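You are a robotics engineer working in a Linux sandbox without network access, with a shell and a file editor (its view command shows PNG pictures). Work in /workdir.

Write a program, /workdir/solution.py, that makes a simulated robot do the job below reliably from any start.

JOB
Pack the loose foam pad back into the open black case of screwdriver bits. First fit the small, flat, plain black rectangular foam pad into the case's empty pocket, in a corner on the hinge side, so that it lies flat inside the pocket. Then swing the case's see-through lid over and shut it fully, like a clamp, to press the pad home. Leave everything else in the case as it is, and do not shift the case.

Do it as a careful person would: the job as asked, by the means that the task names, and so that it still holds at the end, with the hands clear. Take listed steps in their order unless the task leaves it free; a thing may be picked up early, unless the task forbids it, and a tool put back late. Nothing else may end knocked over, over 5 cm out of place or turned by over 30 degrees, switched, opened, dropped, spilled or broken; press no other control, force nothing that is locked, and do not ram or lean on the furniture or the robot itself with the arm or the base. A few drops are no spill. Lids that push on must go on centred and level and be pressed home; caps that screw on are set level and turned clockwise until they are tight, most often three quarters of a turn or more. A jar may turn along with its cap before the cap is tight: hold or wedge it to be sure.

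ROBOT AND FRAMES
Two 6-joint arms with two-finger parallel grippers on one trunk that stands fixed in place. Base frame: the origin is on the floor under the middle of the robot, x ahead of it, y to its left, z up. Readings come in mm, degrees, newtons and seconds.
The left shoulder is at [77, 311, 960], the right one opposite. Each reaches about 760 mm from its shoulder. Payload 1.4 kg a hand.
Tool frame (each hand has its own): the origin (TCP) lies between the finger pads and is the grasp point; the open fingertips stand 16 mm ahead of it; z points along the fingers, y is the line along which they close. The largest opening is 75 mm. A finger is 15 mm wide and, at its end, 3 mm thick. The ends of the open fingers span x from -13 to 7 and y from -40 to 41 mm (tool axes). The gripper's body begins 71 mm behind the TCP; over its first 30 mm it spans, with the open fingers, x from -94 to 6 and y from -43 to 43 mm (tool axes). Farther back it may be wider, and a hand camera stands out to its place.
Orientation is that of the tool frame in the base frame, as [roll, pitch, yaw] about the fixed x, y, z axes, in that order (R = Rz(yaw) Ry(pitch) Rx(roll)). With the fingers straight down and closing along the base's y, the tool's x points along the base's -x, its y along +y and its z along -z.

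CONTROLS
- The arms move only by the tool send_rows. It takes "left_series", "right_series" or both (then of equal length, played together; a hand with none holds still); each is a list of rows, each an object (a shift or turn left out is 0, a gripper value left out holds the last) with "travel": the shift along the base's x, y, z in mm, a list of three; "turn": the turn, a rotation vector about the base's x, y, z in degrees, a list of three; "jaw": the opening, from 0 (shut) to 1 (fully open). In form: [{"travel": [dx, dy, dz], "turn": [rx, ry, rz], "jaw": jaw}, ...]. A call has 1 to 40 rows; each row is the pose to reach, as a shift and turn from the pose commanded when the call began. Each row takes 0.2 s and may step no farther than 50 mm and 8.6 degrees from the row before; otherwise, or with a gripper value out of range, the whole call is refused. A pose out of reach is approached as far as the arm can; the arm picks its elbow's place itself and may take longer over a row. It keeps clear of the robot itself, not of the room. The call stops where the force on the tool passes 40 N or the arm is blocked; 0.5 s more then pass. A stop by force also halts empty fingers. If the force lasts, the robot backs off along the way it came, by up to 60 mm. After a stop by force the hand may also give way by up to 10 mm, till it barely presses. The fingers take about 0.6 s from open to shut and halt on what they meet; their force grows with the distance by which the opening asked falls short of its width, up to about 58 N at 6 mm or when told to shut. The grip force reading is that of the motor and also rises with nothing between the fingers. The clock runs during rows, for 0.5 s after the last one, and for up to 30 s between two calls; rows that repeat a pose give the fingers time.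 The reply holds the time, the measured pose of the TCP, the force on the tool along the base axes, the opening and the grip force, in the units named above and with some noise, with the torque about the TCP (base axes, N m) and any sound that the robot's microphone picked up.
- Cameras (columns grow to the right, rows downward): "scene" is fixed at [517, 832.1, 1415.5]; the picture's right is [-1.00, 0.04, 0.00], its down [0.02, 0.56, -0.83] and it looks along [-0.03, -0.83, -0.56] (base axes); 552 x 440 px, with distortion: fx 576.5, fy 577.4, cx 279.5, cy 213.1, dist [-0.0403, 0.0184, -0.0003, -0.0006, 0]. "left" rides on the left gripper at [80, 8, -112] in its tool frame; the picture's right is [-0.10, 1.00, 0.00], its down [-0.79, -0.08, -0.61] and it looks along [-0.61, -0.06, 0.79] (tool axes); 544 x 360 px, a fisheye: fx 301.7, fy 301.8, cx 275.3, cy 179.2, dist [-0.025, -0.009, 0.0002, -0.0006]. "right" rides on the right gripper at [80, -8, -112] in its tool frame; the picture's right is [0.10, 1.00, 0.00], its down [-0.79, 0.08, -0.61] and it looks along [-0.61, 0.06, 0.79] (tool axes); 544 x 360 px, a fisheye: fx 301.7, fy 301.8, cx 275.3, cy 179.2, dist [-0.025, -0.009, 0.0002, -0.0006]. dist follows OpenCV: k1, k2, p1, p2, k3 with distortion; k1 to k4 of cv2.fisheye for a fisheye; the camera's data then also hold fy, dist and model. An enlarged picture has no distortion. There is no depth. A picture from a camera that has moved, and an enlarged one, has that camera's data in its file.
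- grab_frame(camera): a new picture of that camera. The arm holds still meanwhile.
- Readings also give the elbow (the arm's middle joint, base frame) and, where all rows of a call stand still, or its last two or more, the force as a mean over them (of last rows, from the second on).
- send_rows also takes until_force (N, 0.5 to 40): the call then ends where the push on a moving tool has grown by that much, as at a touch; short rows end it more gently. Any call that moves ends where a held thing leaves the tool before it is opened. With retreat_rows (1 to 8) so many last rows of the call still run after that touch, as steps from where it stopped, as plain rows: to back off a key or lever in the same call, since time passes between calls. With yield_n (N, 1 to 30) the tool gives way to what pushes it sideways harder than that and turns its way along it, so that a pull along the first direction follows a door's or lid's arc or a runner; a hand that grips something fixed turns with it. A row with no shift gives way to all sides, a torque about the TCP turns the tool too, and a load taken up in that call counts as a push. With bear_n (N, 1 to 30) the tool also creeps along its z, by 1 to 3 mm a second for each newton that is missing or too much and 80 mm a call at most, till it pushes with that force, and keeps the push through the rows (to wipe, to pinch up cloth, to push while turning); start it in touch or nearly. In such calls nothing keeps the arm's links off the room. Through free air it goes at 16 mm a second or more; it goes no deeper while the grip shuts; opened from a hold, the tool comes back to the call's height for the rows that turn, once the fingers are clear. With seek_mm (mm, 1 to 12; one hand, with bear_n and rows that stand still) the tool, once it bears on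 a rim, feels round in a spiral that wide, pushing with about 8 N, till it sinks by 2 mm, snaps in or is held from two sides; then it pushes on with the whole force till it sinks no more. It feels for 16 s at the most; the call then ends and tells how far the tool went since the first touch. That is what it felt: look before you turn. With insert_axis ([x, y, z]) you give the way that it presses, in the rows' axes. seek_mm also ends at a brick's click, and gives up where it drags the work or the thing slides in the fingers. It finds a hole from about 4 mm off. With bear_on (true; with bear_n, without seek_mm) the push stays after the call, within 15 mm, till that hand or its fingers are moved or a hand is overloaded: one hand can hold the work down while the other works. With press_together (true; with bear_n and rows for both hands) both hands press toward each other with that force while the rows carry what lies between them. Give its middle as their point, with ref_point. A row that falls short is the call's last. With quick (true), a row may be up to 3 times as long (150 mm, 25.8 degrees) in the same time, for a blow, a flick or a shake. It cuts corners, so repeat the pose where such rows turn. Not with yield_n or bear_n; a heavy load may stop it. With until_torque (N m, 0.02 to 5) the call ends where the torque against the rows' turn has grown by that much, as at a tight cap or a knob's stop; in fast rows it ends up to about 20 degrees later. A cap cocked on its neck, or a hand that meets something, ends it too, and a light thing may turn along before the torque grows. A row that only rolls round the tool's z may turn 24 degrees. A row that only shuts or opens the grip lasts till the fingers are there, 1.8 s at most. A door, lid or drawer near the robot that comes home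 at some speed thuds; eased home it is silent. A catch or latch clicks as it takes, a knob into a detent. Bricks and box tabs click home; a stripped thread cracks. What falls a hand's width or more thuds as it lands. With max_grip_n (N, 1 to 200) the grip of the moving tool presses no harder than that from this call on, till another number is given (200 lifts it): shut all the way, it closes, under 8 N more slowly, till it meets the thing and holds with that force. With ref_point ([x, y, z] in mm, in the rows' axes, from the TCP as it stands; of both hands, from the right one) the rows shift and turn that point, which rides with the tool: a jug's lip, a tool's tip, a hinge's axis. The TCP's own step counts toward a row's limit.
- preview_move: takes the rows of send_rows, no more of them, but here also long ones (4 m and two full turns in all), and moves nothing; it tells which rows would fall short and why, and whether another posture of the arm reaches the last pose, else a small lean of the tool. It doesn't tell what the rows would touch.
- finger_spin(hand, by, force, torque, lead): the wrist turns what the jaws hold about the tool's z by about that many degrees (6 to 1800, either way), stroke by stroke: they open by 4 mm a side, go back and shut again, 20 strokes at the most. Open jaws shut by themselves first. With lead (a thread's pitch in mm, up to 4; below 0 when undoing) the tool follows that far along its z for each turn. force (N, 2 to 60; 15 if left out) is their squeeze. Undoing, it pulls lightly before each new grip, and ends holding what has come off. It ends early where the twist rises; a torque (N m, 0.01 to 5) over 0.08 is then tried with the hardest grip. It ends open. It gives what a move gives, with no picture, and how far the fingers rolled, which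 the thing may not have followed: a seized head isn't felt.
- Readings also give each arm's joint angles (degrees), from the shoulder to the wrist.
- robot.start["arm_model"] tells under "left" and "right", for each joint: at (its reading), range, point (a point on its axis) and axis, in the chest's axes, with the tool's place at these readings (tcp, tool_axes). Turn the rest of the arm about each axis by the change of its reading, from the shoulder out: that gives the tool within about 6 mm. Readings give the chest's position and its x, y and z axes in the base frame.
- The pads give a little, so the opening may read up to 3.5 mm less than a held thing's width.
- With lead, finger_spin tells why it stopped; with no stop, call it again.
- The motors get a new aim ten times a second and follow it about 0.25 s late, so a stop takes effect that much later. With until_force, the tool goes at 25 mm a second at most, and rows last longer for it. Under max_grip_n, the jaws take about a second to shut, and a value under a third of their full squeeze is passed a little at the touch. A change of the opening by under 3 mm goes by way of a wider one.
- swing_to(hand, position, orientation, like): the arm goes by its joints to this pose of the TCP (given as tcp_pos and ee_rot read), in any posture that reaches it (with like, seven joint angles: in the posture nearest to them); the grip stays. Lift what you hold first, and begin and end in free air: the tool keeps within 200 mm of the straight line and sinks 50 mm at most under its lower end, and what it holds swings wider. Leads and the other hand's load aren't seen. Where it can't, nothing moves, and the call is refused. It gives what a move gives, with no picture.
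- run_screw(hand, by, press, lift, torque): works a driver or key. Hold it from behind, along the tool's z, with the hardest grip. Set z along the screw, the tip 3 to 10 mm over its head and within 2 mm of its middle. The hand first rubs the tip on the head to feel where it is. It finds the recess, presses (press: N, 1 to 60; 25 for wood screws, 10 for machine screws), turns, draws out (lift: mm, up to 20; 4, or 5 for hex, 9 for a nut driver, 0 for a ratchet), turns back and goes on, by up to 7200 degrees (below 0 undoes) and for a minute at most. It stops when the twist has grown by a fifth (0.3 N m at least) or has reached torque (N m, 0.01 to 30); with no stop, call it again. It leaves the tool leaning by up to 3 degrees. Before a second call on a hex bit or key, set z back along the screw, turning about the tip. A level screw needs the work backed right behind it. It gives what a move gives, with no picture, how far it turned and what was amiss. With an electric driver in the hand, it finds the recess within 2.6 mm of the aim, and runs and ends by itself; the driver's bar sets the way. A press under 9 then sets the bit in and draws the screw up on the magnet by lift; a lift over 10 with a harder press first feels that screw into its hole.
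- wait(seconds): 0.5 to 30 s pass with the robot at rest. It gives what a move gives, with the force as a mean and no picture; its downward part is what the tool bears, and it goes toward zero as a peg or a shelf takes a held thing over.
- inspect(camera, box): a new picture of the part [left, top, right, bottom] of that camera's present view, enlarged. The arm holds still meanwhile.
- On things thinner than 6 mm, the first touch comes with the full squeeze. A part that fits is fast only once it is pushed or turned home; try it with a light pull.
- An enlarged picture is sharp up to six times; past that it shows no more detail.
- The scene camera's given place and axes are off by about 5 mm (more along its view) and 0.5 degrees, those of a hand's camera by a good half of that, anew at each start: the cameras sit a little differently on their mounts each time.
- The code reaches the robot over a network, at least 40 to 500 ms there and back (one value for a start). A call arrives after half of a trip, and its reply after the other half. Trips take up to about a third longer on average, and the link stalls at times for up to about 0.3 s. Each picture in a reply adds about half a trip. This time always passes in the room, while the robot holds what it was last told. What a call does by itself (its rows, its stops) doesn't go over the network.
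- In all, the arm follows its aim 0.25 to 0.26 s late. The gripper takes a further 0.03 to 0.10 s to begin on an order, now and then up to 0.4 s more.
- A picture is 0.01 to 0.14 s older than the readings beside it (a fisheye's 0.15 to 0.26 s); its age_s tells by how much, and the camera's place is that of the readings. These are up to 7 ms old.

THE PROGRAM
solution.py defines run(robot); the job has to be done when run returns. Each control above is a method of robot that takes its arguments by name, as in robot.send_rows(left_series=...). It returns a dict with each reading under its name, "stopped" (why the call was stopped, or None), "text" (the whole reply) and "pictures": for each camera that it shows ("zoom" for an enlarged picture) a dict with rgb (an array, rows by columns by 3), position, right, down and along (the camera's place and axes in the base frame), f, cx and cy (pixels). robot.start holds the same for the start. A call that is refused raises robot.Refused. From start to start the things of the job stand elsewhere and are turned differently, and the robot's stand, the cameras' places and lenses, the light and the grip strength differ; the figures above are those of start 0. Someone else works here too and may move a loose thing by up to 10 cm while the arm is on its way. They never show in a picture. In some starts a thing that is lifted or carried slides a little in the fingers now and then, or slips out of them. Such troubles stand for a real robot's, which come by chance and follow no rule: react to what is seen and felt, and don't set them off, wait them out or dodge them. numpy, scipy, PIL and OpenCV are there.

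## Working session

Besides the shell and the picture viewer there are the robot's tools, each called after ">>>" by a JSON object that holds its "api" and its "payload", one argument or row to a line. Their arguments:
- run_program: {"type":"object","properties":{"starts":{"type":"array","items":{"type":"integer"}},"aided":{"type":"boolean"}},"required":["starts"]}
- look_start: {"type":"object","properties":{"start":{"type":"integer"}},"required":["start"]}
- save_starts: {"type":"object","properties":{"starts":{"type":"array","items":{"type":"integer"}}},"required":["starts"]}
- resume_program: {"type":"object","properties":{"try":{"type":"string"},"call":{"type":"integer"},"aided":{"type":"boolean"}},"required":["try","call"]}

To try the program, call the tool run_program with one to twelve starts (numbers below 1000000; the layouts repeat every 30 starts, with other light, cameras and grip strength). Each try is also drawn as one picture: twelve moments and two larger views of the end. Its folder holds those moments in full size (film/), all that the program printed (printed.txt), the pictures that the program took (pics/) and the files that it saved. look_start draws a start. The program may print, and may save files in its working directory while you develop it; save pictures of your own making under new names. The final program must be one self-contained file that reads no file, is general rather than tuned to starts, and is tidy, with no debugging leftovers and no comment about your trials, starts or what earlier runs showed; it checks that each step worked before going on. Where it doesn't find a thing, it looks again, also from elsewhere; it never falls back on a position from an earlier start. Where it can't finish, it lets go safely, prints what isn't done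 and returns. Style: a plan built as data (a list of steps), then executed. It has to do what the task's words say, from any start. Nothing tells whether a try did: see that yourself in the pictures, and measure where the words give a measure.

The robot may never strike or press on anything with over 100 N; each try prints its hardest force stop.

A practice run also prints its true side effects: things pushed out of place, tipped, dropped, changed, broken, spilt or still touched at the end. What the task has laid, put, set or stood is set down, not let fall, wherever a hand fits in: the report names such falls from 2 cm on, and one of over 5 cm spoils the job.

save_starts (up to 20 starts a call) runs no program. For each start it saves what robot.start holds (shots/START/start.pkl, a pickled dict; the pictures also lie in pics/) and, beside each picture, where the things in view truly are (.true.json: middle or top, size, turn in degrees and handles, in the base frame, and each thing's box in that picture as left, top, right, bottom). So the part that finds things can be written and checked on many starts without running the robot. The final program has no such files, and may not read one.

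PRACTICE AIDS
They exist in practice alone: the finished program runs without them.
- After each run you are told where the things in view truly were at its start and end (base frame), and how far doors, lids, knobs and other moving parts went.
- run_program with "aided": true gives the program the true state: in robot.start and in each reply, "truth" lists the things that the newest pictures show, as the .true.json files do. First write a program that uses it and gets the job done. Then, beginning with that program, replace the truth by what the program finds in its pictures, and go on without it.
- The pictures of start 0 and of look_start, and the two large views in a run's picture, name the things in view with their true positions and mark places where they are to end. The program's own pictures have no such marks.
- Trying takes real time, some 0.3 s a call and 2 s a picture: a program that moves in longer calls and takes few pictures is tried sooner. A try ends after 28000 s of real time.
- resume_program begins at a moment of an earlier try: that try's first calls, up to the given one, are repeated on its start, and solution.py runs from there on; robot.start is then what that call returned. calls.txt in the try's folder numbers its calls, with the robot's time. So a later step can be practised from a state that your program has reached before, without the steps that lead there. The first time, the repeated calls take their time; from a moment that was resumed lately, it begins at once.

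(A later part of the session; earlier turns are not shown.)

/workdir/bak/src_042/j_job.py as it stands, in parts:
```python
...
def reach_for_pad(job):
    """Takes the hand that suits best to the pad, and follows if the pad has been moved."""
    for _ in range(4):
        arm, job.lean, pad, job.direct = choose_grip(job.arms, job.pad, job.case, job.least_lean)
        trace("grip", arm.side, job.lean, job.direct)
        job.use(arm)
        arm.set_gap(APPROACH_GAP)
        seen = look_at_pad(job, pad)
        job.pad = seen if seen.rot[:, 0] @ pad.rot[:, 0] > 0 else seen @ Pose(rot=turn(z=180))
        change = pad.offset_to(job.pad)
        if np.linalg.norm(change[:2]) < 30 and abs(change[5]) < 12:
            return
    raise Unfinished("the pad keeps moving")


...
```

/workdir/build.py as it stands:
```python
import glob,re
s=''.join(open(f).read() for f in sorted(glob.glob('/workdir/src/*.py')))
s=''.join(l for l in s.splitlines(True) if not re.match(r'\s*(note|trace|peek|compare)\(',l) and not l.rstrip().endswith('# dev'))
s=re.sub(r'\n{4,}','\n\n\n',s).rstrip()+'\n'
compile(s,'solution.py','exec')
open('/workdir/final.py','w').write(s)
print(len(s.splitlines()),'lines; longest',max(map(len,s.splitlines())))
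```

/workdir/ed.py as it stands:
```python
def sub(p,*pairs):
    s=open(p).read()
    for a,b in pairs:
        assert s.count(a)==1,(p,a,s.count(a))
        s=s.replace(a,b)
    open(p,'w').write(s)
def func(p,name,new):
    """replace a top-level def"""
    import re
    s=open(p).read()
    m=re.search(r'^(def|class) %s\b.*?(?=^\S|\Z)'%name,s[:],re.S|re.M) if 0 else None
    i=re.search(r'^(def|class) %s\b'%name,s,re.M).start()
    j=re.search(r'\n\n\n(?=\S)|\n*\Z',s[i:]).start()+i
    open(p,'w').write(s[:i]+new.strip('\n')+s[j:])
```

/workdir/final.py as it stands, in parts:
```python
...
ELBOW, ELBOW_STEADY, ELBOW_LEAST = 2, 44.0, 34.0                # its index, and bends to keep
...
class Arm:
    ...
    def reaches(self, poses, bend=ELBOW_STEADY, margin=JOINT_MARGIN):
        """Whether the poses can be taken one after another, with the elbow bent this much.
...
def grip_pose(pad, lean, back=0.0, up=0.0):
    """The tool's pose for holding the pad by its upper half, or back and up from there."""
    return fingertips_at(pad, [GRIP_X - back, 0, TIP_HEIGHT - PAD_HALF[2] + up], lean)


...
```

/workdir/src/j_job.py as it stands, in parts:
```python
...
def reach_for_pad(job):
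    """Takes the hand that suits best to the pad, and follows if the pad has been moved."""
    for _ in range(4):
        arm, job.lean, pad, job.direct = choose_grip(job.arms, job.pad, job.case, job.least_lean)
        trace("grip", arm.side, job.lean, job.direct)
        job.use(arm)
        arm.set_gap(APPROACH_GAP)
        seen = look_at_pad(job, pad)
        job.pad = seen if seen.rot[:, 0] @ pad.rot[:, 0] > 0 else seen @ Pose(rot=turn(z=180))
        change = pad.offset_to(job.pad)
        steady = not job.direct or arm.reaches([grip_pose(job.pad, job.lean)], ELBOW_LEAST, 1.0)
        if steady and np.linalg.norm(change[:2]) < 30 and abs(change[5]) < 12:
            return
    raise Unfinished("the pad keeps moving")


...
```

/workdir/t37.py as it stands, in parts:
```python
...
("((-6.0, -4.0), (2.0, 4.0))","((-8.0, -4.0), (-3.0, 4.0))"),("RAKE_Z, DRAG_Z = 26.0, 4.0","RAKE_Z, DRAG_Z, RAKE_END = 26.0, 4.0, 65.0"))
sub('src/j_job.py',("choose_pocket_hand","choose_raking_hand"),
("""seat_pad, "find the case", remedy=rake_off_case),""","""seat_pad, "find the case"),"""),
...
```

```bash
cd /workdir && python - <<'E'
from ed import sub,func
sub('src/j_job.py',('''        steady = not job.direct or arm.reaches([grip_pose(job.pad, job.lean)], ELBOW_LEAST, 1.0)
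        if steady and np.linalg.norm''','''        if np.linalg.norm'''))
E
python build.py; python unused.py; cat src/b_geom.py src/d_models.py; sed -n '/^# -* what is known/,$p' final.py | sed -n 1,150p; grep -n "trace\|note(\|peek\|compare\|FORCE_\|# dev" final.py
```

```text
1401 lines; longest 108
unused top ['run']
UNDEFINED Arm {'stride'}
# ---------------------------------------------------------------- geometry

def turn(x=0.0, y=0.0, z=0.0):
    """Rotation by these angles about the fixed x, y and z axes, in that order."""
    return Rotation.from_euler("xyz", [x, y, z], degrees=True).as_matrix()


def turn_vector(rot):
    return np.degrees(cv2.Rodrigues(rot)[0][:, 0])


def turn_by(vector):
    return cv2.Rodrigues(np.radians(vector))[0]


def unit(v):
    return v / np.linalg.norm(v, axis=-1, keepdims=True)


def grid(*axes):
    """All combinations of the given values, one to a row."""
    return np.stack(np.meshgrid(*axes, indexing="ij"), -1).reshape(-1, len(axes)).astype(float)


class Pose:
    """A rigid placement: calling it maps points, @ chains placements."""

    def __init__(self, pos=(0.0, 0.0, 0.0), rot=np.eye(3)):
        self.pos, self.rot = np.array(pos, float), np.array(rot, float)

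    def __call__(self, points):
        return np.asarray(points, float) @ self.rot.T + self.pos

    def __matmul__(self, other):
        return Pose(self(other.pos), self.rot @ other.rot)

    def inverse(self):
        return Pose(-self.rot.T @ self.pos, self.rot.T)

    def shifted(self, shift):
        return Pose(self.pos + shift, self.rot)

    def offset_to(self, other):
        """Shift and rotation vector that lead to the other pose."""
        return np.r_[other.pos - self.pos, turn_vector(other.rot @ self.rot.T)]

    def moved(self, offset):
        return Pose(self.pos + offset[:3], turn_by(offset[3:]) @ self.rot)

    def way_to(self, other, stride, swing=6.0):
        """Evenly spaced poses on the straight way to the other pose, that one included."""
        offset = self.offset_to(other)
        count = int(max(np.linalg.norm(offset[:3]) / stride, np.linalg.norm(offset[3:]) / swing)) + 1
        return [self.moved(offset * (k + 1) / count) for k in range(count)]

    @property
    def heading(self):
        return float(np.degrees(np.arctan2(self.rot[1, 0], self.rot[0, 0])))

    @property
    def slant(self):
        return float(np.degrees(np.arccos(np.clip(self.rot[2, 2], -1, 1))))


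# ---------------------------------------------------------------- shapes

def rounded_rectangle(xs, ys, radius, inset):
    """Corner arcs of a rounded rectangle, drawn in by the inset, and their outward normals."""
    angles = np.radians(np.arange(4)[:, None] * 90 + np.linspace(0, 90, 6))
    normals = np.stack([np.cos(angles), np.sin(angles)], -1)
    centres = np.array([[xs[1] - radius, ys[1] - radius], [xs[0] + radius, ys[1] - radius],
                        [xs[0] + radius, ys[0] + radius], [xs[1] - radius, ys[0] + radius]])
    return (centres[:, None] + (radius - inset) * normals).reshape(-1, 2)


def at_height(points, z):
    return np.column_stack([points, np.full(len(points), z)])


def case_corners():
    ring = rounded_rectangle(CASE_X, CASE_Y, CASE_CORNER, BEVEL)
    return np.vstack([at_height(ring, BEVEL), at_height(ring, RIM_Z - BEVEL)])


def case_outline(eye):
    """The case against the table; on the hinge side the lid makes the edge less sure."""
    rows = silhouette(case_corners(), BEVEL, eye, 0.3, 0.15, 2.0)
    by_hinge = rows[:, 0] > CASE_X[1] - 2
    rows[by_hinge, 10] = 0.4
    return rows[~(by_hinge & (rows[:, 1] < LONG_DIVIDER_Y[1]))]


def case_details(eye):
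    """The outline, the magnetiser's label and the lit tops of the dividers."""
    inner_x, inner_y = (CASE_X[0] + WALL, CASE_X[1] - WALL), CASE_Y[1] - WALL
    rows = [case_outline(eye)]
    for side, sign in ((0, 1), (1, -1)):
        x, y = CROSS_DIVIDER_X[side], LONG_DIVIDER_Y[side]
        rows.append(line_edge([x, LONG_DIVIDER_Y[1] + 2, DIVIDER_Z], [x, inner_y - 2, DIVIDER_Z],
                              [sign, 0, 0], 0.05, 0.2))
        rows.append(line_edge([inner_x[0] + 2, y, DIVIDER_Z], [inner_x[1] - 2, y, DIVIDER_Z],
                              [0, sign, 0], 0.05, 0.3, 3.0))
        x, y = LABEL_X[side], LABEL_Y[side]
        rows.append(line_edge([x, LABEL_Y[0] + 1, LABEL_Z], [x, LABEL_Y[1] - 1, LABEL_Z],
                              [sign, 0, 0], 0.2, 0.2))
        rows.append(line_edge([LABEL_X[0] + 1, y, LABEL_Z], [LABEL_X[1] - 1, y, LABEL_Z],
                              [0, sign, 0], 0.2, 0.15, 1.0))
    return np.vstack(rows)


def case_front(eye):
    """The part of the outline that a shut lid leaves in view from the front."""
    rows = case_outline(eye)
    return rows[(rows[:, 0] < CASE_X[0] + CASE_CORNER + 2) & (rows[:, 2] < RIM_Z - 3)]


def lid_pose(angle):
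    """The lid's frame in the case's: on the hinge, and like the case's when the lid is shut."""
    return Pose(HINGE, turn(y=angle))


def lid_corners(angle):
    return lid_pose(angle)(grid([-LID_LENGTH, 0], np.subtract(CASE_Y, HINGE[1]), [0, LID_DEPTH]))


def pad_corners(inset=0.0):
    return grid([-1, 1], [-1, 1], [-1, 1]) * (PAD_HALF - inset)


def pad_outline(eye):
    return silhouette(pad_corners(PAD_ROUNDING), PAD_ROUNDING, eye, 0.15, 0.1, 1.0)


def finger_corners(gap, side, part):
    """Corners of a finger's tip (part 0) or root (part 1) in the tool's frame."""
    return np.array([[x, side * (gap / 2 + y), z]
                     for z, xs, ys in FINGER_SECTIONS[part:part + 2] for x in xs for y in ys])


def finger_outline(gap, eye):
    rows = np.vstack([silhouette(finger_corners(gap, side, 0), 0.0, eye, 0.2, 0.15, 0.6)
                      for side in (-1, 1)])
    return rows[rows[:, 2] > -5]


# ---------------------------------------------------------------- what is known

class Job:
    """The arms, and where the things were last seen."""

    def __init__(self, robot):
        self.robot = robot
        self.arms = [Arm(robot, side) for side in ("right", "left")]
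        self.arm = None                 # the arm that is out of its rest
        self.case = self.pad = None     # the pad's pose is where it last lay
        self.held = None                # the pad in the tool's frame, while it is gripped
        self.lean, self.least_lean, self.direct = 0, 0, False
        self.askew = False              # whether the pad was felt standing askew in the pocket

    def room(self, arm):
        """The clearance of the hand, and of what it holds, as a function of its pose."""
        body = hand_points(arm.gap)
        if arm is self.arm and self.held is not None:
            body = np.vstack([body, self.held(pad_corners())])
        return lambda pose: np.inf if self.case is None else clearance(pose, body, self.case)

    def go(self, target, stride=35.0):
        travel(self.arm, target, self.room(self.arm), stride)

    def rise(self, height):
        """Lifts the hand; an arm near its full stretch draws it in as well."""
        arm = self.arm
        ends = [arm.pose.shifted(height * (UP + slope * arm.inward(arm.pose))) for slope in (0, 0.2, 0.5)]
        arm.move(next((end for end in ends if arm.can_pass([end])), ends[-1]), stride=10)

    def use(self, arm):
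        """Puts this arm to work and sends the other to its rest."""
        for other in self.arms:
            if other is not arm and np.linalg.norm(other.pose.pos - other.rest.pos) > 30:
                other.skew = np.eye(3)
                travel(other, other.rest, self.room(other))
        self.arm = arm

    def sights(self):
        """Ever new looks over the table: the scene camera's, then those of each hand."""
        yield Sight(self.robot, "scene")
        self.use(None)
        yield Sight(self.robot, "scene")
        for arm in self.arms:
            self.use(arm)
            for place, lean in LOOKOUTS:
                self.go(Pose(np.multiply(place, [1, arm.outward, 1]), pointing(0, lean)))
                yield HandSight(arm)

    def search(self, spot, name):
        for sight in self.sights():
            pose = spot(sight)
            if pose is not None:
                return pose
        raise Unfinished(f"no camera shows the {name}")

    def carrying(self, x, y, z):
        """The tool's pose that brings the held pad's underside to this place of the case."""
        return pad_at(self.case, x, y, z) @ self.held.inverse()

    def tips_at(self, x, y, z):
        """The tool's pose that brings the fingertips to this place of the case."""
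        return fingertips_at(self.case, [x, y, z], self.lean)

    def pad_in_case(self, tool):
        """The held pad's underside in the case's frame, for this pose of the tool."""
        return self.case.inverse() @ tool @ self.held @ Pose(-PAD_HALF[2] * UP)

    @property
    def tip_height(self):
        return (self.case.inverse() @ self.arm.pose)(TIP_CORNER)[2]

    @property
    def overhang(self):
        """How far the held pad reaches below the fingertips."""
        return self.held.inverse()(TIP_CORNER)[2] + PAD_HALF[2]

    @property
    def gripping(self):
        return self.held is not None and abs(self.arm.gap - 2 * PAD_HALF[1]) < 4


def look_at_pad(job, pad):
    """The pad within a hand's width of this pose: seen as the hand will grip it, else from elsewhere."""
    for lean, offset in ((job.lean, PAD_VIEW), (job.lean / 2, PAD_VIEW), (job.lean / 2, FAR_PAD_VIEW)):
        view = grip_pose(pad, lean, *offset)
        if job.room(job.arm)(view) > 10 and job.arm.can_pass([view]):
            job.go(view)
            measure_mount(job.arm)
            seen = spot_pad(HandSight(job.arm), around(pad, 130), job.case)
            if seen is not None:
                return job.arm.level(seen)
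    raise Unfinished("the hand camera does not show the pad")


def track_pad(sight, pad):
    """The pad near where it is expected, against the bare table."""
    view = sight.enlarge(pad(pad_corners()), 8)
    pad, share = fit_pose([view], pad_outline, pad, [4, 4, 4, 3, 3, 3], [6, 4, 3, 2, 1.5, 1, 0.6, 0.5])
    require(share > 0.7, "the pad is not where it should be")
    return pad


def measure_grip(job):
    """Measures how the pad sits in the fingers; gives the picture with the pad masked out."""
    require(job.gripping, "the fingers do not hold the pad")
    sight = HandSight(job.arm)
    pad = track_pad(sight, sight.tool @ job.held)
    job.held = sight.tool.inverse() @ pad
    sight.covers.append(pad(pad_corners()))
    error = grip_pose(Pose(), job.lean) @ job.held
    require(abs(error.pos[0]) < 6 and error.slant < 6, "the pad sits askew in the fingers")
    return sight


def measure_case(job, sight):
    """Finds the case in a hand camera's picture, near where it is thought to be."""
    case = match_case(sight, job.case, 26)
    require(case is not None, "the hand camera does not show the case")
    job.case = job.arm.level(case, job.case.heading)


def track_case(job, least_share=CLEAR_SHARE):
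    """Measures the case anew from over the pocket, and how far a held pad has slid down."""
    for reach in (4, 7, 11):
        sight = HandSight(job.arm)
        shown = job.case(grid(CASE_X, [-25, CASE_Y[1]], [0, RIM_Z]))
        if job.held is not None:
            require(job.gripping, "the pad has slipped out")
            shown = np.vstack([shown, (sight.tool @ job.held)(pad_corners())])
        views = [sight.wide, sight.enlarge(shown, 3)]
        if job.held is not None:
            if job.pad_in_case(sight.tool).pos[2] > POCKET_MOUTH[2]:
                job.held = job.held @ Pose(pad_slide(views[1], sight.tool @ job.held) * UP)
            for view in views:
                view.hide((sight.tool @ job.held)(pad_corners()), 1.5)
        case, share = fit_pose(views, case_details, job.case, [reach - 1] * 3 + [2, 2, 2],
                               [*np.geomspace(reach, 0.7, 6), 0.7], CASE_MIDDLE)
        if share > least_share:
            job.case = job.arm.level(case, job.case.heading)
            return
    raise Unfinished("the hand camera has lost the case")


def pad_slide(view, pad):
    """How far the held pad has moved up or down, by its far edge against the lid."""
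    edges = pad_outline(pad.inverse()(view.camera.pos))
    edges = edges[(edges[:, 0] > 0) & (np.abs(edges[:, 1]) < 11)]
    slide = edge_offset(view, edges, pad, 5) / edges[:, 8].mean()
    return slide if abs(slide) > 0.8 else 0.0
```

```bash
cd /workdir && python - <<'E'
from ed import sub
sub('src/d_models.py',('"""Corner arcs of a rounded rectangle, drawn in by the inset, and their outward normals."""','"""Points on the corner arcs of a rounded rectangle, drawn in by the inset."""'))
E
python build.py; python unused.py; cp final.py solution.py; python -c "import solution"; sed -n '/^# -* steps/,$p' solution.py | grep -v '^$' | sed -n 1,60p
```

```text
1401 lines; longest 108
unused top ['run']
UNDEFINED Arm {'stride'}
# ---------------------------------------------------------------- steps
def check_cameras(job):
    for arm in job.arms:
        measure_mount(arm)
def find_case(job):
    if job.arm is not None:
        withdraw(job)
    job.case = on_table(job.search(lambda sight: spot_case(sight, WORK_AREA), "case"), 0)
def find_pad(job):
    def spot(sight):
        case = spot_case(sight, around(job.case, 50)) if isinstance(sight, HandSight) else None
        if case is not None:
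            sight.anchor(case, job.case)
        return spot_pad(sight, WORK_AREA, job.case)
    job.pad = on_table(job.search(spot, "pad"), PAD_HALF[2])
def reach_for_pad(job):
    """Takes the hand that suits best to the pad, and follows if the pad has been moved."""
    for _ in range(4):
        arm, job.lean, pad, job.direct = choose_grip(job.arms, job.pad, job.case, job.least_lean)
        job.use(arm)
        arm.set_gap(APPROACH_GAP)
        seen = look_at_pad(job, pad)
        job.pad = seen if seen.rot[:, 0] @ pad.rot[:, 0] > 0 else seen @ Pose(rot=turn(z=180))
        change = pad.offset_to(job.pad)
        if np.linalg.norm(change[:2]) < 30 and abs(change[5]) < 12:
            return
    raise Unfinished("the pad keeps moving")
def check_room(job):
    choose_grip(job.arms, job.pad, job.case, job.least_lean)
def grip_pad(job):
    """Grips the pad by its upper half, so that the lower half can enter the pocket."""
    arm, higher = job.arm, 0.0
    def aim():
        return grip_pose(job.pad, job.lean, up=higher)
    def miss(tool):
        return np.abs(tool.offset_to(aim()) / [2.5, 2, 0.8, 1.5, 1.5, 2]).max()
    arm.move(aim().shifted(18 * UP), stride=12)
    measure_mount(arm)
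    for tolerance in (1.3, 1.8, 2.3):
        arm.set_gap(APPROACH_GAP)
        for _ in range(4):
            job.pad = arm.level(track_pad(HandSight(arm), job.pad))
            if miss(arm.pose) < 1.2:
                break
            arm.settle(aim(), miss)
        job.case.pos[2] = job.pad.pos[2] - PAD_HALF[2]
        job.held = arm.pose.inverse() @ job.pad
        arm.set_gap(0)
        measure_grip(job)
        if abs(job.overhang - TIP_HEIGHT) < tolerance:
            return
        higher = np.clip(higher + 0.7 * (TIP_HEIGHT - job.overhang), -2, 2.5)
    raise Unfinished("the fingers do not take the pad at the right height")
def bring_pad(job):
    """Carries the pad low over the table to beside the case, and measures both from there."""
    require(job.gripping, "the pad has slipped out")
    job.rise(max(0, CARRY_HEIGHT - job.pad_in_case(job.arm.pose).pos[2]))
    require(job.gripping, "the pad has slipped out")
    if job.direct:
        job.go(job.carrying(*BESIDE_CASE), stride=12)
```

>>> {"api": "run_program", "payload": {
  "starts": [69,70,71,72,73,74,75,76,77,78,79,80]
}}

```text
start 69: the program ran to its end; ended at 155 s after 107 calls; force stops 0; side effects: none; picture: runs/045_start69/film.png
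truly, at the start (base frame, mm): foam pad middle [468.0, 124.0, 724.0], turned -86.0 degrees; bit case pocket top [542.0, -90.0, 723.0], turned -90.0 degrees; bit case lid middle [607.0, -150.0, 778.0], turned to 123.8 degrees (shut 0.0, open 180.0); blue brush middle [370.0, 513.0, 723.0], turned -82.0 degrees; plastic spudger middle [410.0, 510.0, 722.0], turned -94.0 degrees; alcohol pad middle [490.0, 500.0, 734.0], turned -90.0 degrees; small opening pick middle [490.0, -89.0, 733.0], turned -90.0 degrees; bit case middle [521.0, -160.0, 731.0], turned -90.0 degrees; bit magnetiser middle [497.0, -90.0, 727.0], turned -90.0 degrees; microfibre cloth middle [424.0, 698.0, 721.0]; power adapter middle [625.0, -150.0, 749.0], turned 0.0 degrees; star pillow middle [663.0, 745.0, 755.0]
truly, at the end (base frame, mm): foam pad middle [543.0, -90.0, 727.0], turned -91.0 degrees; bit case pocket top [543.0, -90.0, 723.0], turned -90.0 degrees; bit case lid middle [519.0, -150.0, 753.0], turned to -0.0 degrees (shut 0.0, open 180.0); blue brush middle [370.0, 513.0, 723.0], turned -82.0 degrees; plastic spudger middle [410.0, 510.0, 722.0], turned -94.0 degrees; alcohol pad middle [490.0, 500.0, 734.0], turned -90.0 degrees; flat bit middle [484.0, -220.0, 737.0], turned -90.0 degrees; flat bit middle [484.0, -212.0, 737.0], turned -90.0 degrees; flat bit middle [496.0, -221.0, 737.0], turned -90.0 degrees; square bit middle [484.0, -204.0, 737.0], turned -90.0 degrees; flat bit middle [496.0, -213.0, 737.0], turned -90.0 degrees; square bit middle [484.0, -196.0, 737.0], turned -90.0 degrees; flat bit middle [508.0, -221.0, 737.0], turned -90.0 degrees; square bit middle [496.0, -205.0, 737.0], turned -90.0 degrees; flat bit middle [508.0, -213.0, 737.0], turned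 -90.0 degrees; square bit middle [484.0, -188.0, 737.0], turned -90.0 degrees
truly, parts that move: bit case lid turns from 0 (shut) to 180 (open) degrees: 123.8 at the start, -0 to 123.8 on the way, -0 at the end

start 70: the program ran to its end; ended at 149 s after 108 calls; force stops 0; side effects: none; picture: runs/045_start70/film.png
truly, at the start (base frame, mm): foam pad middle [553.0, 239.0, 724.0], turned -6.0 degrees; bit case pocket top [542.0, 10.0, 723.0], turned -90.0 degrees; bit case lid middle [607.0, -50.0, 778.0], turned to 123.8 degrees (shut 0.0, open 180.0); small opening pick middle [490.0, 11.0, 733.0], turned -90.0 degrees; bit case middle [521.0, -60.0, 731.0], turned -90.0 degrees; blue brush middle [370.0, 613.0, 723.0], turned -82.0 degrees; bit magnetiser middle [497.0, 10.0, 727.0], turned -90.0 degrees; plastic spudger middle [410.0, 610.0, 722.0], turned -94.0 degrees; alcohol pad middle [490.0, 600.0, 734.0], turned -90.0 degrees; power adapter middle [625.0, -50.0, 749.0], turned 0.0 degrees; microfibre cloth middle [424.0, 798.0, 721.0]
truly, at the end (base frame, mm): foam pad middle [541.0, 10.0, 727.0], turned -90.0 degrees; bit case pocket top [542.0, 10.0, 723.0], turned -90.0 degrees; bit case lid middle [518.0, -50.0, 753.0], turned to -0.0 degrees (shut 0.0, open 180.0); blue brush middle [370.0, 613.0, 723.0], turned -82.0 degrees; plastic spudger middle [410.0, 610.0, 722.0], turned -94.0 degrees; alcohol pad middle [490.0, 600.0, 734.0], turned -90.0 degrees; flat bit middle [483.0, -121.0, 737.0], turned -90.0 degrees; flat bit middle [483.0, -113.0, 737.0], turned -90.0 degrees; flat bit middle [495.0, -121.0, 737.0], turned -90.0 degrees; flat bit middle [495.0, -113.0, 737.0], turned -90.0 degrees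; square bit middle [483.0, -105.0, 737.0], turned -90.0 degrees; flat bit middle [507.0, -121.0, 737.0], turned -90.0 degrees; square bit middle [495.0, -105.0, 737.0], turned -90.0 degrees; square bit middle [483.0, -97.0, 737.0], turned -90.0 degrees; flat bit middle [507.0, -113.0, 737.0], turned -90.0 degrees; flat bit middle [520.0, -121.0, 737.0], turned -90.0 degrees
truly, parts that move: bit case lid turns from 0 (shut) to 180 (open) degrees: 123.8 at the start, -0 to 123.9 on the way, -0 at the end; near controller right stick turns from -22 (shut) to 22 (open) degrees: -0 at the start, -0 to -0 on the way, -0 at the end; near controller left stick turns from -22 (shut) to 22 (open) degrees: -0 at the start, -0 to -0 on the way, -0 at the end

start 71: the program ran to its end; ended at 154 s after 120 calls; force stops 0; side effects: none; picture: runs/045_start71/film.png
truly, at the start (base frame, mm): foam pad middle [459.0, 183.0, 724.0], turned -20.0 degrees; bit case pocket top [542.0, -40.0, 723.0], turned -90.0 degrees; bit case lid middle [607.0, -100.0, 778.0], turned to 123.8 degrees (shut 0.0, open 180.0); blue brush middle [370.0, 563.0, 723.0], turned -82.0 degrees; plastic spudger middle [410.0, 560.0, 722.0], turned -94.0 degrees; alcohol pad middle [490.0, 550.0, 734.0], turned -90.0 degrees; bit case middle [521.0, -110.0, 731.0], turned -90.0 degrees; small opening pick middle [490.0, -39.0, 733.0], turned -90.0 degrees; bit magnetiser middle [497.0, -40.0, 727.0], turned -90.0 degrees; microfibre cloth middle [424.0, 748.0, 721.0]; power adapter middle [625.0, -100.0, 749.0], turned 0.0 degrees
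truly, at the end (base frame, mm): foam pad middle [543.0, -40.0, 727.0], turned -90.0 degrees; bit case pocket top [543.0, -40.0, 723.0], turned -90.0 degrees; bit case lid middle [519.0, -100.0, 753.0], turned to -0.0 degrees (shut 0.0, open 180.0); blue brush middle [370.0, 563.0, 723.0], turned -82.0 degrees; plastic spudger middle [410.0, 560.0, 722.0], turned -94.0 degrees; alcohol pad middle [490.0, 550.0, 734.0], turned -90.0 degrees; flat bit middle [484.0, -170.0, 737.0], turned -90.0 degrees; flat bit middle [484.0, -162.0, 737.0], turned -90.0 degrees; flat bit middle [496.0, -170.0, 737.0], turned -90.0 degrees; square bit middle [484.0, -154.0, 737.0], turned -90.0 degrees; flat bit middle [496.0, -162.0, 737.0], turned -90.0 degrees; flat bit middle [508.0, -170.0, 737.0], turned -90.0 degrees; square bit middle [484.0, -146.0, 737.0], turned -90.0 degrees; square bit middle [496.0, -154.0, 737.0], turned -90.0 degrees; flat bit middle [508.0, -162.0, 737.0], turned -90.0 degrees; flat bit middle [520.0, -171.0, 737.0], turned -90.0 degrees
truly, parts that move: bit case lid turns from 0 (shut) to 180 (open) degrees: 123.8 at the start, -0 to 123.8 on the way, -0 at the end
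grip the pad: the pad is not where it should be

start 72: the program ran to its end; ended at 237 s after 153 calls; force stops 0; side effects: none; picture: runs/045_start72/film.png
truly, at the start (base frame, mm): foam pad middle [490.0, 101.0, 724.0], turned 84.0 degrees; bit case pocket top [542.0, -90.0, 723.0], turned -90.0 degrees; bit case lid middle [607.0, -150.0, 778.0], turned to 123.8 degrees (shut 0.0, open 180.0); blue brush middle [370.0, 513.0, 723.0], turned -82.0 degrees; plastic spudger middle [410.0, 510.0, 722.0], turned -94.0 degrees; alcohol pad middle [490.0, 500.0, 734.0], turned -90.0 degrees; bit case middle [521.0, -160.0, 731.0], turned -90.0 degrees; small opening pick middle [490.0, -89.0, 733.0], turned -90.0 degrees; bit magnetiser middle [497.0, -90.0, 727.0], turned -90.0 degrees; microfibre cloth middle [424.0, 698.0, 721.0]; power adapter middle [625.0, -150.0, 749.0], turned 0.0 degrees; star pillow middle [663.0, 745.0, 755.0]
truly, at the end (base frame, mm): foam pad middle [542.0, -90.0, 727.0], turned 90.0 degrees; bit case pocket top [543.0, -90.0, 723.0], turned -90.0 degrees; bit case lid middle [519.0, -149.0, 753.0], turned to -0.0 degrees (shut 0.0, open 180.0); blue brush middle [370.0, 513.0, 723.0], turned -82.0 degrees; plastic spudger middle [410.0, 510.0, 722.0], turned -94.0 degrees; alcohol pad middle [490.0, 500.0, 734.0], turned -90.0 degrees; flat bit middle [483.0, -220.0, 737.0], turned -90.0 degrees; flat bit middle [483.0, -212.0, 737.0], turned -90.0 degrees; flat bit middle [495.0, -220.0, 737.0], turned -90.0 degrees; square bit middle [483.0, -204.0, 737.0], turned -90.0 degrees; flat bit middle [495.0, -212.0, 737.0], turned -90.0 degrees; square bit middle [483.0, -196.0, 737.0], turned -90.0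 degrees; flat bit middle [507.0, -220.0, 737.0], turned -90.0 degrees; square bit middle [495.0, -204.0, 737.0], turned -90.0 degrees; flat bit middle [507.0, -212.0, 737.0], turned -90.0 degrees; square bit middle [483.0, -188.0, 737.0], turned -90.0 degrees
truly, parts that move: bit case lid turns from 0 (shut) to 180 (open) degrees: 123.8 at the start, -0 to 123.8 on the way, -0 at the end
bring the pad to the case: the pad needs another grip

start 73: the program ran to its end; ended at 125 s after 93 calls; force stops 0; side effects: none; picture: runs/045_start73/film.png
truly, at the start (base frame, mm): foam pad middle [589.0, 187.0, 724.0], turned -49.0 degrees; bit case pocket top [592.0, 10.0, 723.0], turned -90.0 degrees; bit case lid middle [657.0, -50.0, 778.0], turned to 123.8 degrees (shut 0.0, open 180.0); bit case middle [571.0, -60.0, 731.0], turned -90.0 degrees; small opening pick middle [540.0, 11.0, 733.0], turned -90.0 degrees; bit magnetiser middle [547.0, 10.0, 727.0], turned -90.0 degrees; blue brush middle [420.0, 613.0, 723.0], turned -82.0 degrees; power adapter middle [675.0, -50.0, 749.0], turned 0.0 degrees; plastic spudger middle [460.0, 610.0, 722.0], turned -94.0 degrees; alcohol pad middle [540.0, 600.0, 734.0], turned -90.0 degrees
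truly, at the end (base frame, mm): foam pad middle [592.0, 9.0, 727.0], turned -91.0 degrees; bit case pocket top [593.0, 10.0, 723.0], turned -90.0 degrees; bit case lid middle [569.0, -50.0, 753.0], turned to -0.0 degrees (shut 0.0, open 180.0); blue brush middle [420.0, 613.0, 723.0], turned -82.0 degrees; plastic spudger middle [460.0, 610.0, 722.0], turned -94.0 degrees; alcohol pad middle [540.0, 600.0, 734.0], turned -90.0 degrees; flat bit middle [533.0, -121.0, 737.0], turned -90.0 degrees; flat bit middle [533.0, -113.0, 737.0], turned -90.0 degrees; flat bit middle [545.0, -121.0, 737.0], turned -90.0 degrees; square bit middle [533.0, -105.0, 737.0], turned -90.0 degrees; flat bit middle [545.0, -113.0, 737.0], turned -90.0 degrees; laptop battery middle [430.0, -740.0, 728.0], turned -89.0 degrees; flat bit middle [557.0, -121.0, 737.0], turned -90.0 degrees
truly, parts that move: bit case lid turns from 0 (shut) to 180 (open) degrees: 123.8 at the start, -0 to 124 on the way, -0 at the end; near controller right stick turns from -22 (shut) to 22 (open) degrees: -0 at the start, -0 to -0 on the way, -0 at the end; near controller left stick turns from -22 (shut) to 22 (open) degrees: -0 at the start, -0 to -0 on the way, -0 at the end

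start 74: the program ran to its end; ended at 138 s after 100 calls; force stops 0; side effects: none; picture: runs/045_start74/film.png
truly, at the start (base frame, mm): foam pad middle [394.0, 152.0, 724.0], turned 153.0 degrees; bit case pocket top [492.0, -40.0, 723.0], turned -90.0 degrees; bit case lid middle [557.0, -100.0, 778.0], turned to 123.8 degrees (shut 0.0, open 180.0); bit case middle [471.0, -110.0, 731.0], turned -90.0 degrees; small opening pick middle [440.0, -39.0, 733.0], turned -90.0 degrees; bit magnetiser middle [447.0, -40.0, 727.0], turned -90.0 degrees; power adapter middle [575.0, -100.0, 749.0], turned 0.0 degrees
truly, at the end (base frame, mm): foam pad middle [493.0, -39.0, 727.0], turned 90.0 degrees; bit case pocket top [492.0, -40.0, 723.0], turned -90.0 degrees; bit case lid middle [468.0, -100.0, 753.0], turned to -0.0 degrees (shut 0.0, open 180.0); blue brush middle [320.0, 563.0, 723.0], turned -82.0 degrees; plastic spudger middle [360.0, 560.0, 722.0], turned -94.0 degrees; alcohol pad middle [440.0, 550.0, 734.0], turned -90.0 degrees; flat bit middle [433.0, -171.0, 737.0], turned -90.0 degrees; flat bit middle [445.0, -171.0, 737.0], turned -90.0 degrees; flat bit middle [433.0, -163.0, 737.0], turned -90.0 degrees; flat bit middle [445.0, -163.0, 737.0], turned -90.0 degrees; flat bit middle [457.0, -171.0, 737.0], turned -90.0 degrees; square bit middle [433.0, -155.0, 737.0], turned -90.0 degrees; flat bit middle [457.0, -163.0, 737.0], turned -90.0 degrees; square bit middle [445.0, -155.0, 737.0], turned -90.0 degrees; flat bit middle [470.0, -171.0, 737.0], turned -90.0 degrees; square bit middle [433.0, -147.0, 737.0], turned -90.0 degrees
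truly, parts that move: bit case lid turns from 0 (shut) to 180 (open) degrees: 123.8 at the start, -0 to 123.8 on the way, -0 at the end

start 75: the program ran to its end; ended at 173 s after 142 calls; force stops 0; side effects: none; picture: runs/045_start75/film.png
truly, at the start (base frame, mm): foam pad middle [552.0, 183.0, 724.0], turned -80.0 degrees; bit case pocket top [542.0, 10.0, 723.0], turned -90.0 degrees; bit case lid middle [607.0, -50.0, 778.0], turned to 123.8 degrees (shut 0.0, open 180.0); small opening pick middle [490.0, 11.0, 733.0], turned -90.0 degrees; bit case middle [521.0, -60.0, 731.0], turned -90.0 degrees; bit magnetiser middle [497.0, 10.0, 727.0], turned -90.0 degrees; blue brush middle [370.0, 613.0, 723.0], turned -82.0 degrees; plastic spudger middle [410.0, 610.0, 722.0], turned -94.0 degrees; power adapter middle [625.0, -50.0, 749.0], turned 0.0 degrees; alcohol pad middle [490.0, 600.0, 734.0], turned -90.0 degrees
truly, at the end (base frame, mm): foam pad middle [541.0, 9.0, 727.0], turned -90.0 degrees; bit case pocket top [542.0, 10.0, 723.0], turned -90.0 degrees; bit case lid middle [518.0, -50.0, 753.0], turned to -0.0 degrees (shut 0.0, open 180.0); blue brush middle [370.0, 613.0, 723.0], turned -82.0 degrees; plastic spudger middle [410.0, 610.0, 722.0], turned -94.0 degrees; alcohol pad middle [490.0, 600.0, 734.0], turned -90.0 degrees; flat bit middle [483.0, -121.0, 737.0], turned -90.0 degrees; flat bit middle [483.0, -113.0, 737.0], turned -90.0 degrees; flat bit middle [495.0, -121.0, 737.0], turned -90.0 degrees; flat bit middle [495.0, -113.0, 737.0], turned -90.0 degrees; square bit middle [483.0, -105.0, 737.0], turned -90.0 degrees; flat bit middle [507.0, -121.0, 737.0], turned -90.0 degrees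; solid state drive middle [470.0, -700.0, 727.0], turned -92.0 degrees; square bit middle [495.0, -105.0, 737.0], turned -90.0 degrees; square bit middle [483.0, -97.0, 737.0], turned -90.0 degrees; flat bit middle [507.0, -113.0, 737.0], turned -90.0 degrees
truly, parts that move: bit case lid turns from 0 (shut) to 180 (open) degrees: 123.8 at the start, -0 to 123.8 on the way, -0 at the end
grip the pad: the pad is not where it should be

start 76: the program ran to its end; ended at 171 s after 127 calls; force stops 0; side effects: none; picture: runs/045_start76/film.png
truly, at the start (base frame, mm): foam pad middle [557.0, 39.0, 724.0], turned 73.0 degrees; bit case pocket top [592.0, -90.0, 723.0], turned -90.0 degrees; bit case lid middle [657.0, -150.0, 778.0], turned to 123.8 degrees (shut 0.0, open 180.0); blue brush middle [420.0, 513.0, 723.0], turned -82.0 degrees; plastic spudger middle [460.0, 510.0, 722.0], turned -94.0 degrees; small opening pick middle [540.0, -89.0, 733.0], turned -90.0 degrees; bit case middle [571.0, -160.0, 731.0], turned -90.0 degrees; bit magnetiser middle [547.0, -90.0, 727.0], turned -90.0 degrees; alcohol pad middle [540.0, 500.0, 734.0], turned -90.0 degrees; power adapter middle [675.0, -150.0, 749.0], turned 0.0 degrees; microfibre cloth middle [474.0, 698.0, 721.0]
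truly, at the end (base frame, mm): foam pad middle [591.0, -90.0, 727.0], turned 91.0 degrees; bit case pocket top [593.0, -89.0, 723.0], turned -90.0 degrees; bit case lid middle [569.0, -149.0, 753.0], turned to -0.0 degrees (shut 0.0, open 180.0); blue brush middle [420.0, 513.0, 723.0], turned -82.0 degrees; plastic spudger middle [460.0, 510.0, 722.0], turned -94.0 degrees; alcohol pad middle [540.0, 500.0, 734.0], turned -90.0 degrees; flat bit middle [533.0, -219.0, 737.0], turned -90.0 degrees; flat bit middle [533.0, -211.0, 737.0], turned -90.0 degrees; flat bit middle [545.0, -219.0, 737.0], turned -90.0 degrees; square bit middle [533.0, -203.0, 737.0], turned -90.0 degrees; flat bit middle [545.0, -211.0, 737.0], turned -90.0 degrees; square bit middle [533.0, -195.0, 737.0], turned -90.0 degrees; square bit middle [545.0, -203.0, 737.0], turned -90.0 degrees; flat bit middle [558.0, -219.0, 737.0], turned -90.0 degrees; square bit middle [533.0, -187.0, 737.0], turned -90.0 degrees; flat bit middle [558.0, -211.0, 737.0], turned -90.0 degrees
truly, parts that move: bit case lid turns from 0 (shut) to 180 (open) degrees: 123.8 at the start, -0 to 123.8 on the way, -0 at the end
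bring the pad to the case: the pad needs another grip

start 77: the program ran to its end; ended at 136 s after 87 calls; force stops 0; side effects: none; picture: runs/045_start77/film.png
truly, at the start (base frame, mm): foam pad middle [417.0, 112.0, 724.0], turned -146.0 degrees; bit case pocket top [492.0, -40.0, 723.0], turned -90.0 degrees; bit case lid middle [557.0, -100.0, 778.0], turned to 123.8 degrees (shut 0.0, open 180.0); bit case middle [471.0, -110.0, 731.0], turned -90.0 degrees; small opening pick middle [440.0, -39.0, 733.0], turned -90.0 degrees; bit magnetiser middle [447.0, -40.0, 727.0], turned -90.0 degrees; power adapter middle [575.0, -100.0, 749.0], turned 0.0 degrees
truly, at the end (base frame, mm): foam pad middle [491.0, -39.0, 727.0], turned -91.0 degrees; bit case pocket top [492.0, -40.0, 723.0], turned -90.0 degrees; bit case lid middle [469.0, -100.0, 753.0], turned to -0.0 degrees (shut 0.0, open 180.0); blue brush middle [320.0, 563.0, 723.0], turned -82.0 degrees; plastic spudger middle [360.0, 560.0, 722.0], turned -94.0 degrees; alcohol pad middle [440.0, 550.0, 734.0], turned -90.0 degrees; flat bit middle [433.0, -171.0, 737.0], turned -90.0 degrees; flat bit middle [445.0, -171.0, 737.0], turned -90.0 degrees; flat bit middle [433.0, -163.0, 737.0], turned -90.0 degrees; flat bit middle [457.0, -171.0, 737.0], turned -90.0 degrees; flat bit middle [445.0, -163.0, 737.0], turned -90.0 degrees; square bit middle [433.0, -155.0, 737.0], turned -90.0 degrees; flat bit middle [457.0, -163.0, 737.0], turned -90.0 degrees; square bit middle [445.0, -155.0, 737.0], turned -90.0 degrees; flat bit middle [470.0, -171.0, 737.0], turned -90.0 degrees; square bit middle [433.0, -147.0, 737.0], turned -90.0 degrees
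truly, parts that move: bit case lid turns from 0 (shut) to 180 (open) degrees: 123.8 at the start, -0 to 123.8 on the way, -0 at the end

start 78: the program ran to its end; ended at 244 s after 181 calls; force stops 0; side effects: none; picture: runs/045_start78/film.png
truly, at the start (base frame, mm): foam pad middle [494.0, 279.0, 724.0], turned -30.0 degrees; bit case pocket top [542.0, 10.0, 723.0], turned -90.0 degrees; bit case lid middle [607.0, -50.0, 778.0], turned to 123.8 degrees (shut 0.0, open 180.0); small opening pick middle [490.0, 11.0, 733.0], turned -90.0 degrees; bit case middle [521.0, -60.0, 731.0], turned -90.0 degrees; bit magnetiser middle [497.0, 10.0, 727.0], turned -90.0 degrees; blue brush middle [370.0, 613.0, 723.0], turned -82.0 degrees; plastic spudger middle [410.0, 610.0, 722.0], turned -94.0 degrees; power adapter middle [625.0, -50.0, 749.0], turned 0.0 degrees; alcohol pad middle [490.0, 600.0, 734.0], turned -90.0 degrees
truly, at the end (base frame, mm): foam pad middle [541.0, 17.0, 727.0], turned -90.0 degrees; bit case pocket top [542.0, 18.0, 723.0], turned -90.0 degrees; bit case lid middle [518.0, -42.0, 753.0], turned to -0.0 degrees (shut 0.0, open 180.0); blue brush middle [370.0, 613.0, 723.0], turned -82.0 degrees; plastic spudger middle [410.0, 610.0, 722.0], turned -94.0 degrees; alcohol pad middle [490.0, 600.0, 734.0], turned -90.0 degrees; flat bit middle [483.0, -113.0, 737.0], turned -90.0 degrees; flat bit middle [483.0, -105.0, 737.0], turned -90.0 degrees; flat bit middle [495.0, -113.0, 737.0], turned -90.0 degrees; flat bit middle [495.0, -105.0, 737.0], turned -90.0 degrees; square bit middle [483.0, -97.0, 737.0], turned -90.0 degrees; flat bit middle [507.0, -113.0, 737.0], turned -90.0 degrees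; square bit middle [495.0, -97.0, 737.0], turned -90.0 degrees; square bit middle [483.0, -89.0, 737.0], turned -90.0 degrees; flat bit middle [507.0, -105.0, 737.0], turned -90.0 degrees; flat bit middle [519.0, -113.0, 737.0], turned -90.0 degrees
truly, parts that move: bit case lid turns from 0 (shut) to 180 (open) degrees: 123.8 at the start, -0 to 124.4 on the way, -0 at the end
feel that the pad lies flat: the pad lies askew in the pocket
feel that the pad lies flat: the pad had fallen on the case and is back on the table

start 79: the program ran to its end; ended at 119 s after 87 calls; force stops 0; side effects: none; picture: runs/045_start79/film.png
truly, at the start (base frame, mm): foam pad middle [478.0, 260.0, 724.0], turned 80.0 degrees; bit case pocket top [492.0, 10.0, 723.0], turned -90.0 degrees; bit case lid middle [557.0, -50.0, 778.0], turned to 123.8 degrees (shut 0.0, open 180.0); blue brush middle [320.0, 613.0, 723.0], turned -82.0 degrees; plastic spudger middle [360.0, 610.0, 722.0], turned -94.0 degrees; small opening pick middle [440.0, 11.0, 733.0], turned -90.0 degrees; bit case middle [471.0, -60.0, 731.0], turned -90.0 degrees; bit magnetiser middle [447.0, 10.0, 727.0], turned -90.0 degrees; alcohol pad middle [440.0, 600.0, 734.0], turned -90.0 degrees; power adapter middle [575.0, -50.0, 749.0], turned 0.0 degrees; microfibre cloth middle [374.0, 798.0, 721.0]
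truly, at the end (base frame, mm): foam pad middle [491.0, 11.0, 727.0], turned 91.0 degrees; bit case pocket top [492.0, 10.0, 723.0], turned -90.0 degrees; bit case lid middle [468.0, -50.0, 753.0], turned to -0.0 degrees (shut 0.0, open 180.0); alcohol pad middle [440.0, 600.0, 734.0], turned -90.0 degrees; flat bit middle [433.0, -121.0, 737.0], turned -90.0 degrees; flat bit middle [445.0, -121.0, 737.0], turned -90.0 degrees; flat bit middle [433.0, -113.0, 737.0], turned -90.0 degrees; flat bit middle [457.0, -121.0, 737.0], turned -90.0 degrees; flat bit middle [445.0, -113.0, 737.0], turned -90.0 degrees; square bit middle [433.0, -105.0, 737.0], turned -90.0 degrees; flat bit middle [470.0, -121.0, 737.0], turned -90.0 degrees; flat bit middle [457.0, -113.0, 737.0], turned -90.0 degrees; square bit middle [445.0, -105.0, 737.0], turned -90.0 degrees; square bit middle [433.0, -97.0, 737.0], turned -90.0 degrees; flat bit middle [482.0, -121.0, 737.0], turned -90.0 degrees; flat bit middle [470.0, -113.0, 737.0], turned -90.0 degrees
truly, parts that move: bit case lid turns from 0 (shut) to 180 (open) degrees: 123.8 at the start, -0 to 123.8 on the way, -0 at the end

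start 80: the program ran to its end; ended at 216 s after 141 calls; force stops 0; side effects: none; picture: runs/045_start80/film.png
truly, at the start (base frame, mm): foam pad middle [544.0, 147.0, 724.0], turned -46.0 degrees; bit case pocket top [542.0, -90.0, 723.0], turned -90.0 degrees; bit case lid middle [607.0, -150.0, 778.0], turned to 123.8 degrees (shut 0.0, open 180.0); blue brush middle [370.0, 513.0, 723.0], turned -82.0 degrees; plastic spudger middle [410.0, 510.0, 722.0], turned -94.0 degrees; bit case middle [521.0, -160.0, 731.0], turned -90.0 degrees; small opening pick middle [490.0, -89.0, 733.0], turned -90.0 degrees; bit magnetiser middle [497.0, -90.0, 727.0], turned -90.0 degrees; alcohol pad middle [490.0, 500.0, 734.0], turned -90.0 degrees; power adapter middle [625.0, -150.0, 749.0], turned 0.0 degrees; microfibre cloth middle [424.0, 698.0, 721.0]
truly, at the end (base frame, mm): foam pad middle [541.0, -90.0, 727.0], turned -90.0 degrees; bit case pocket top [542.0, -90.0, 723.0], turned -90.0 degrees; bit case lid middle [518.0, -150.0, 753.0], turned to -0.0 degrees (shut 0.0, open 180.0); blue brush middle [370.0, 513.0, 723.0], turned -82.0 degrees; plastic spudger middle [410.0, 510.0, 722.0], turned -94.0 degrees; alcohol pad middle [490.0, 500.0, 734.0], turned -90.0 degrees; flat bit middle [483.0, -221.0, 737.0], turned -90.0 degrees; flat bit middle [483.0, -213.0, 737.0], turned -90.0 degrees; flat bit middle [495.0, -221.0, 737.0], turned -90.0 degrees; square bit middle [483.0, -205.0, 737.0], turned -90.0 degrees; flat bit middle [495.0, -213.0, 737.0], turned -90.0 degrees; square bit middle [483.0, -197.0, 737.0], turned -90.0 degrees; flat bit middle [507.0, -221.0, 737.0], turned -90.0 degrees; square bit middle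 [495.0, -205.0, 737.0], turned -90.0 degrees; square bit middle [483.0, -189.0, 737.0], turned -90.0 degrees; flat bit middle [507.0, -213.0, 737.0], turned -90.0 degrees
truly, parts that move: bit case lid turns from 0 (shut) to 180 (open) degrees: 123.8 at the start, -0 to 123.9 on the way, -0 at the end; near controller right stick turns from -22 (shut) to 22 (open) degrees: -0 at the start, -0 to -0 on the way, -0 at the end
bring the pad to the case: the pad needs another grip
```

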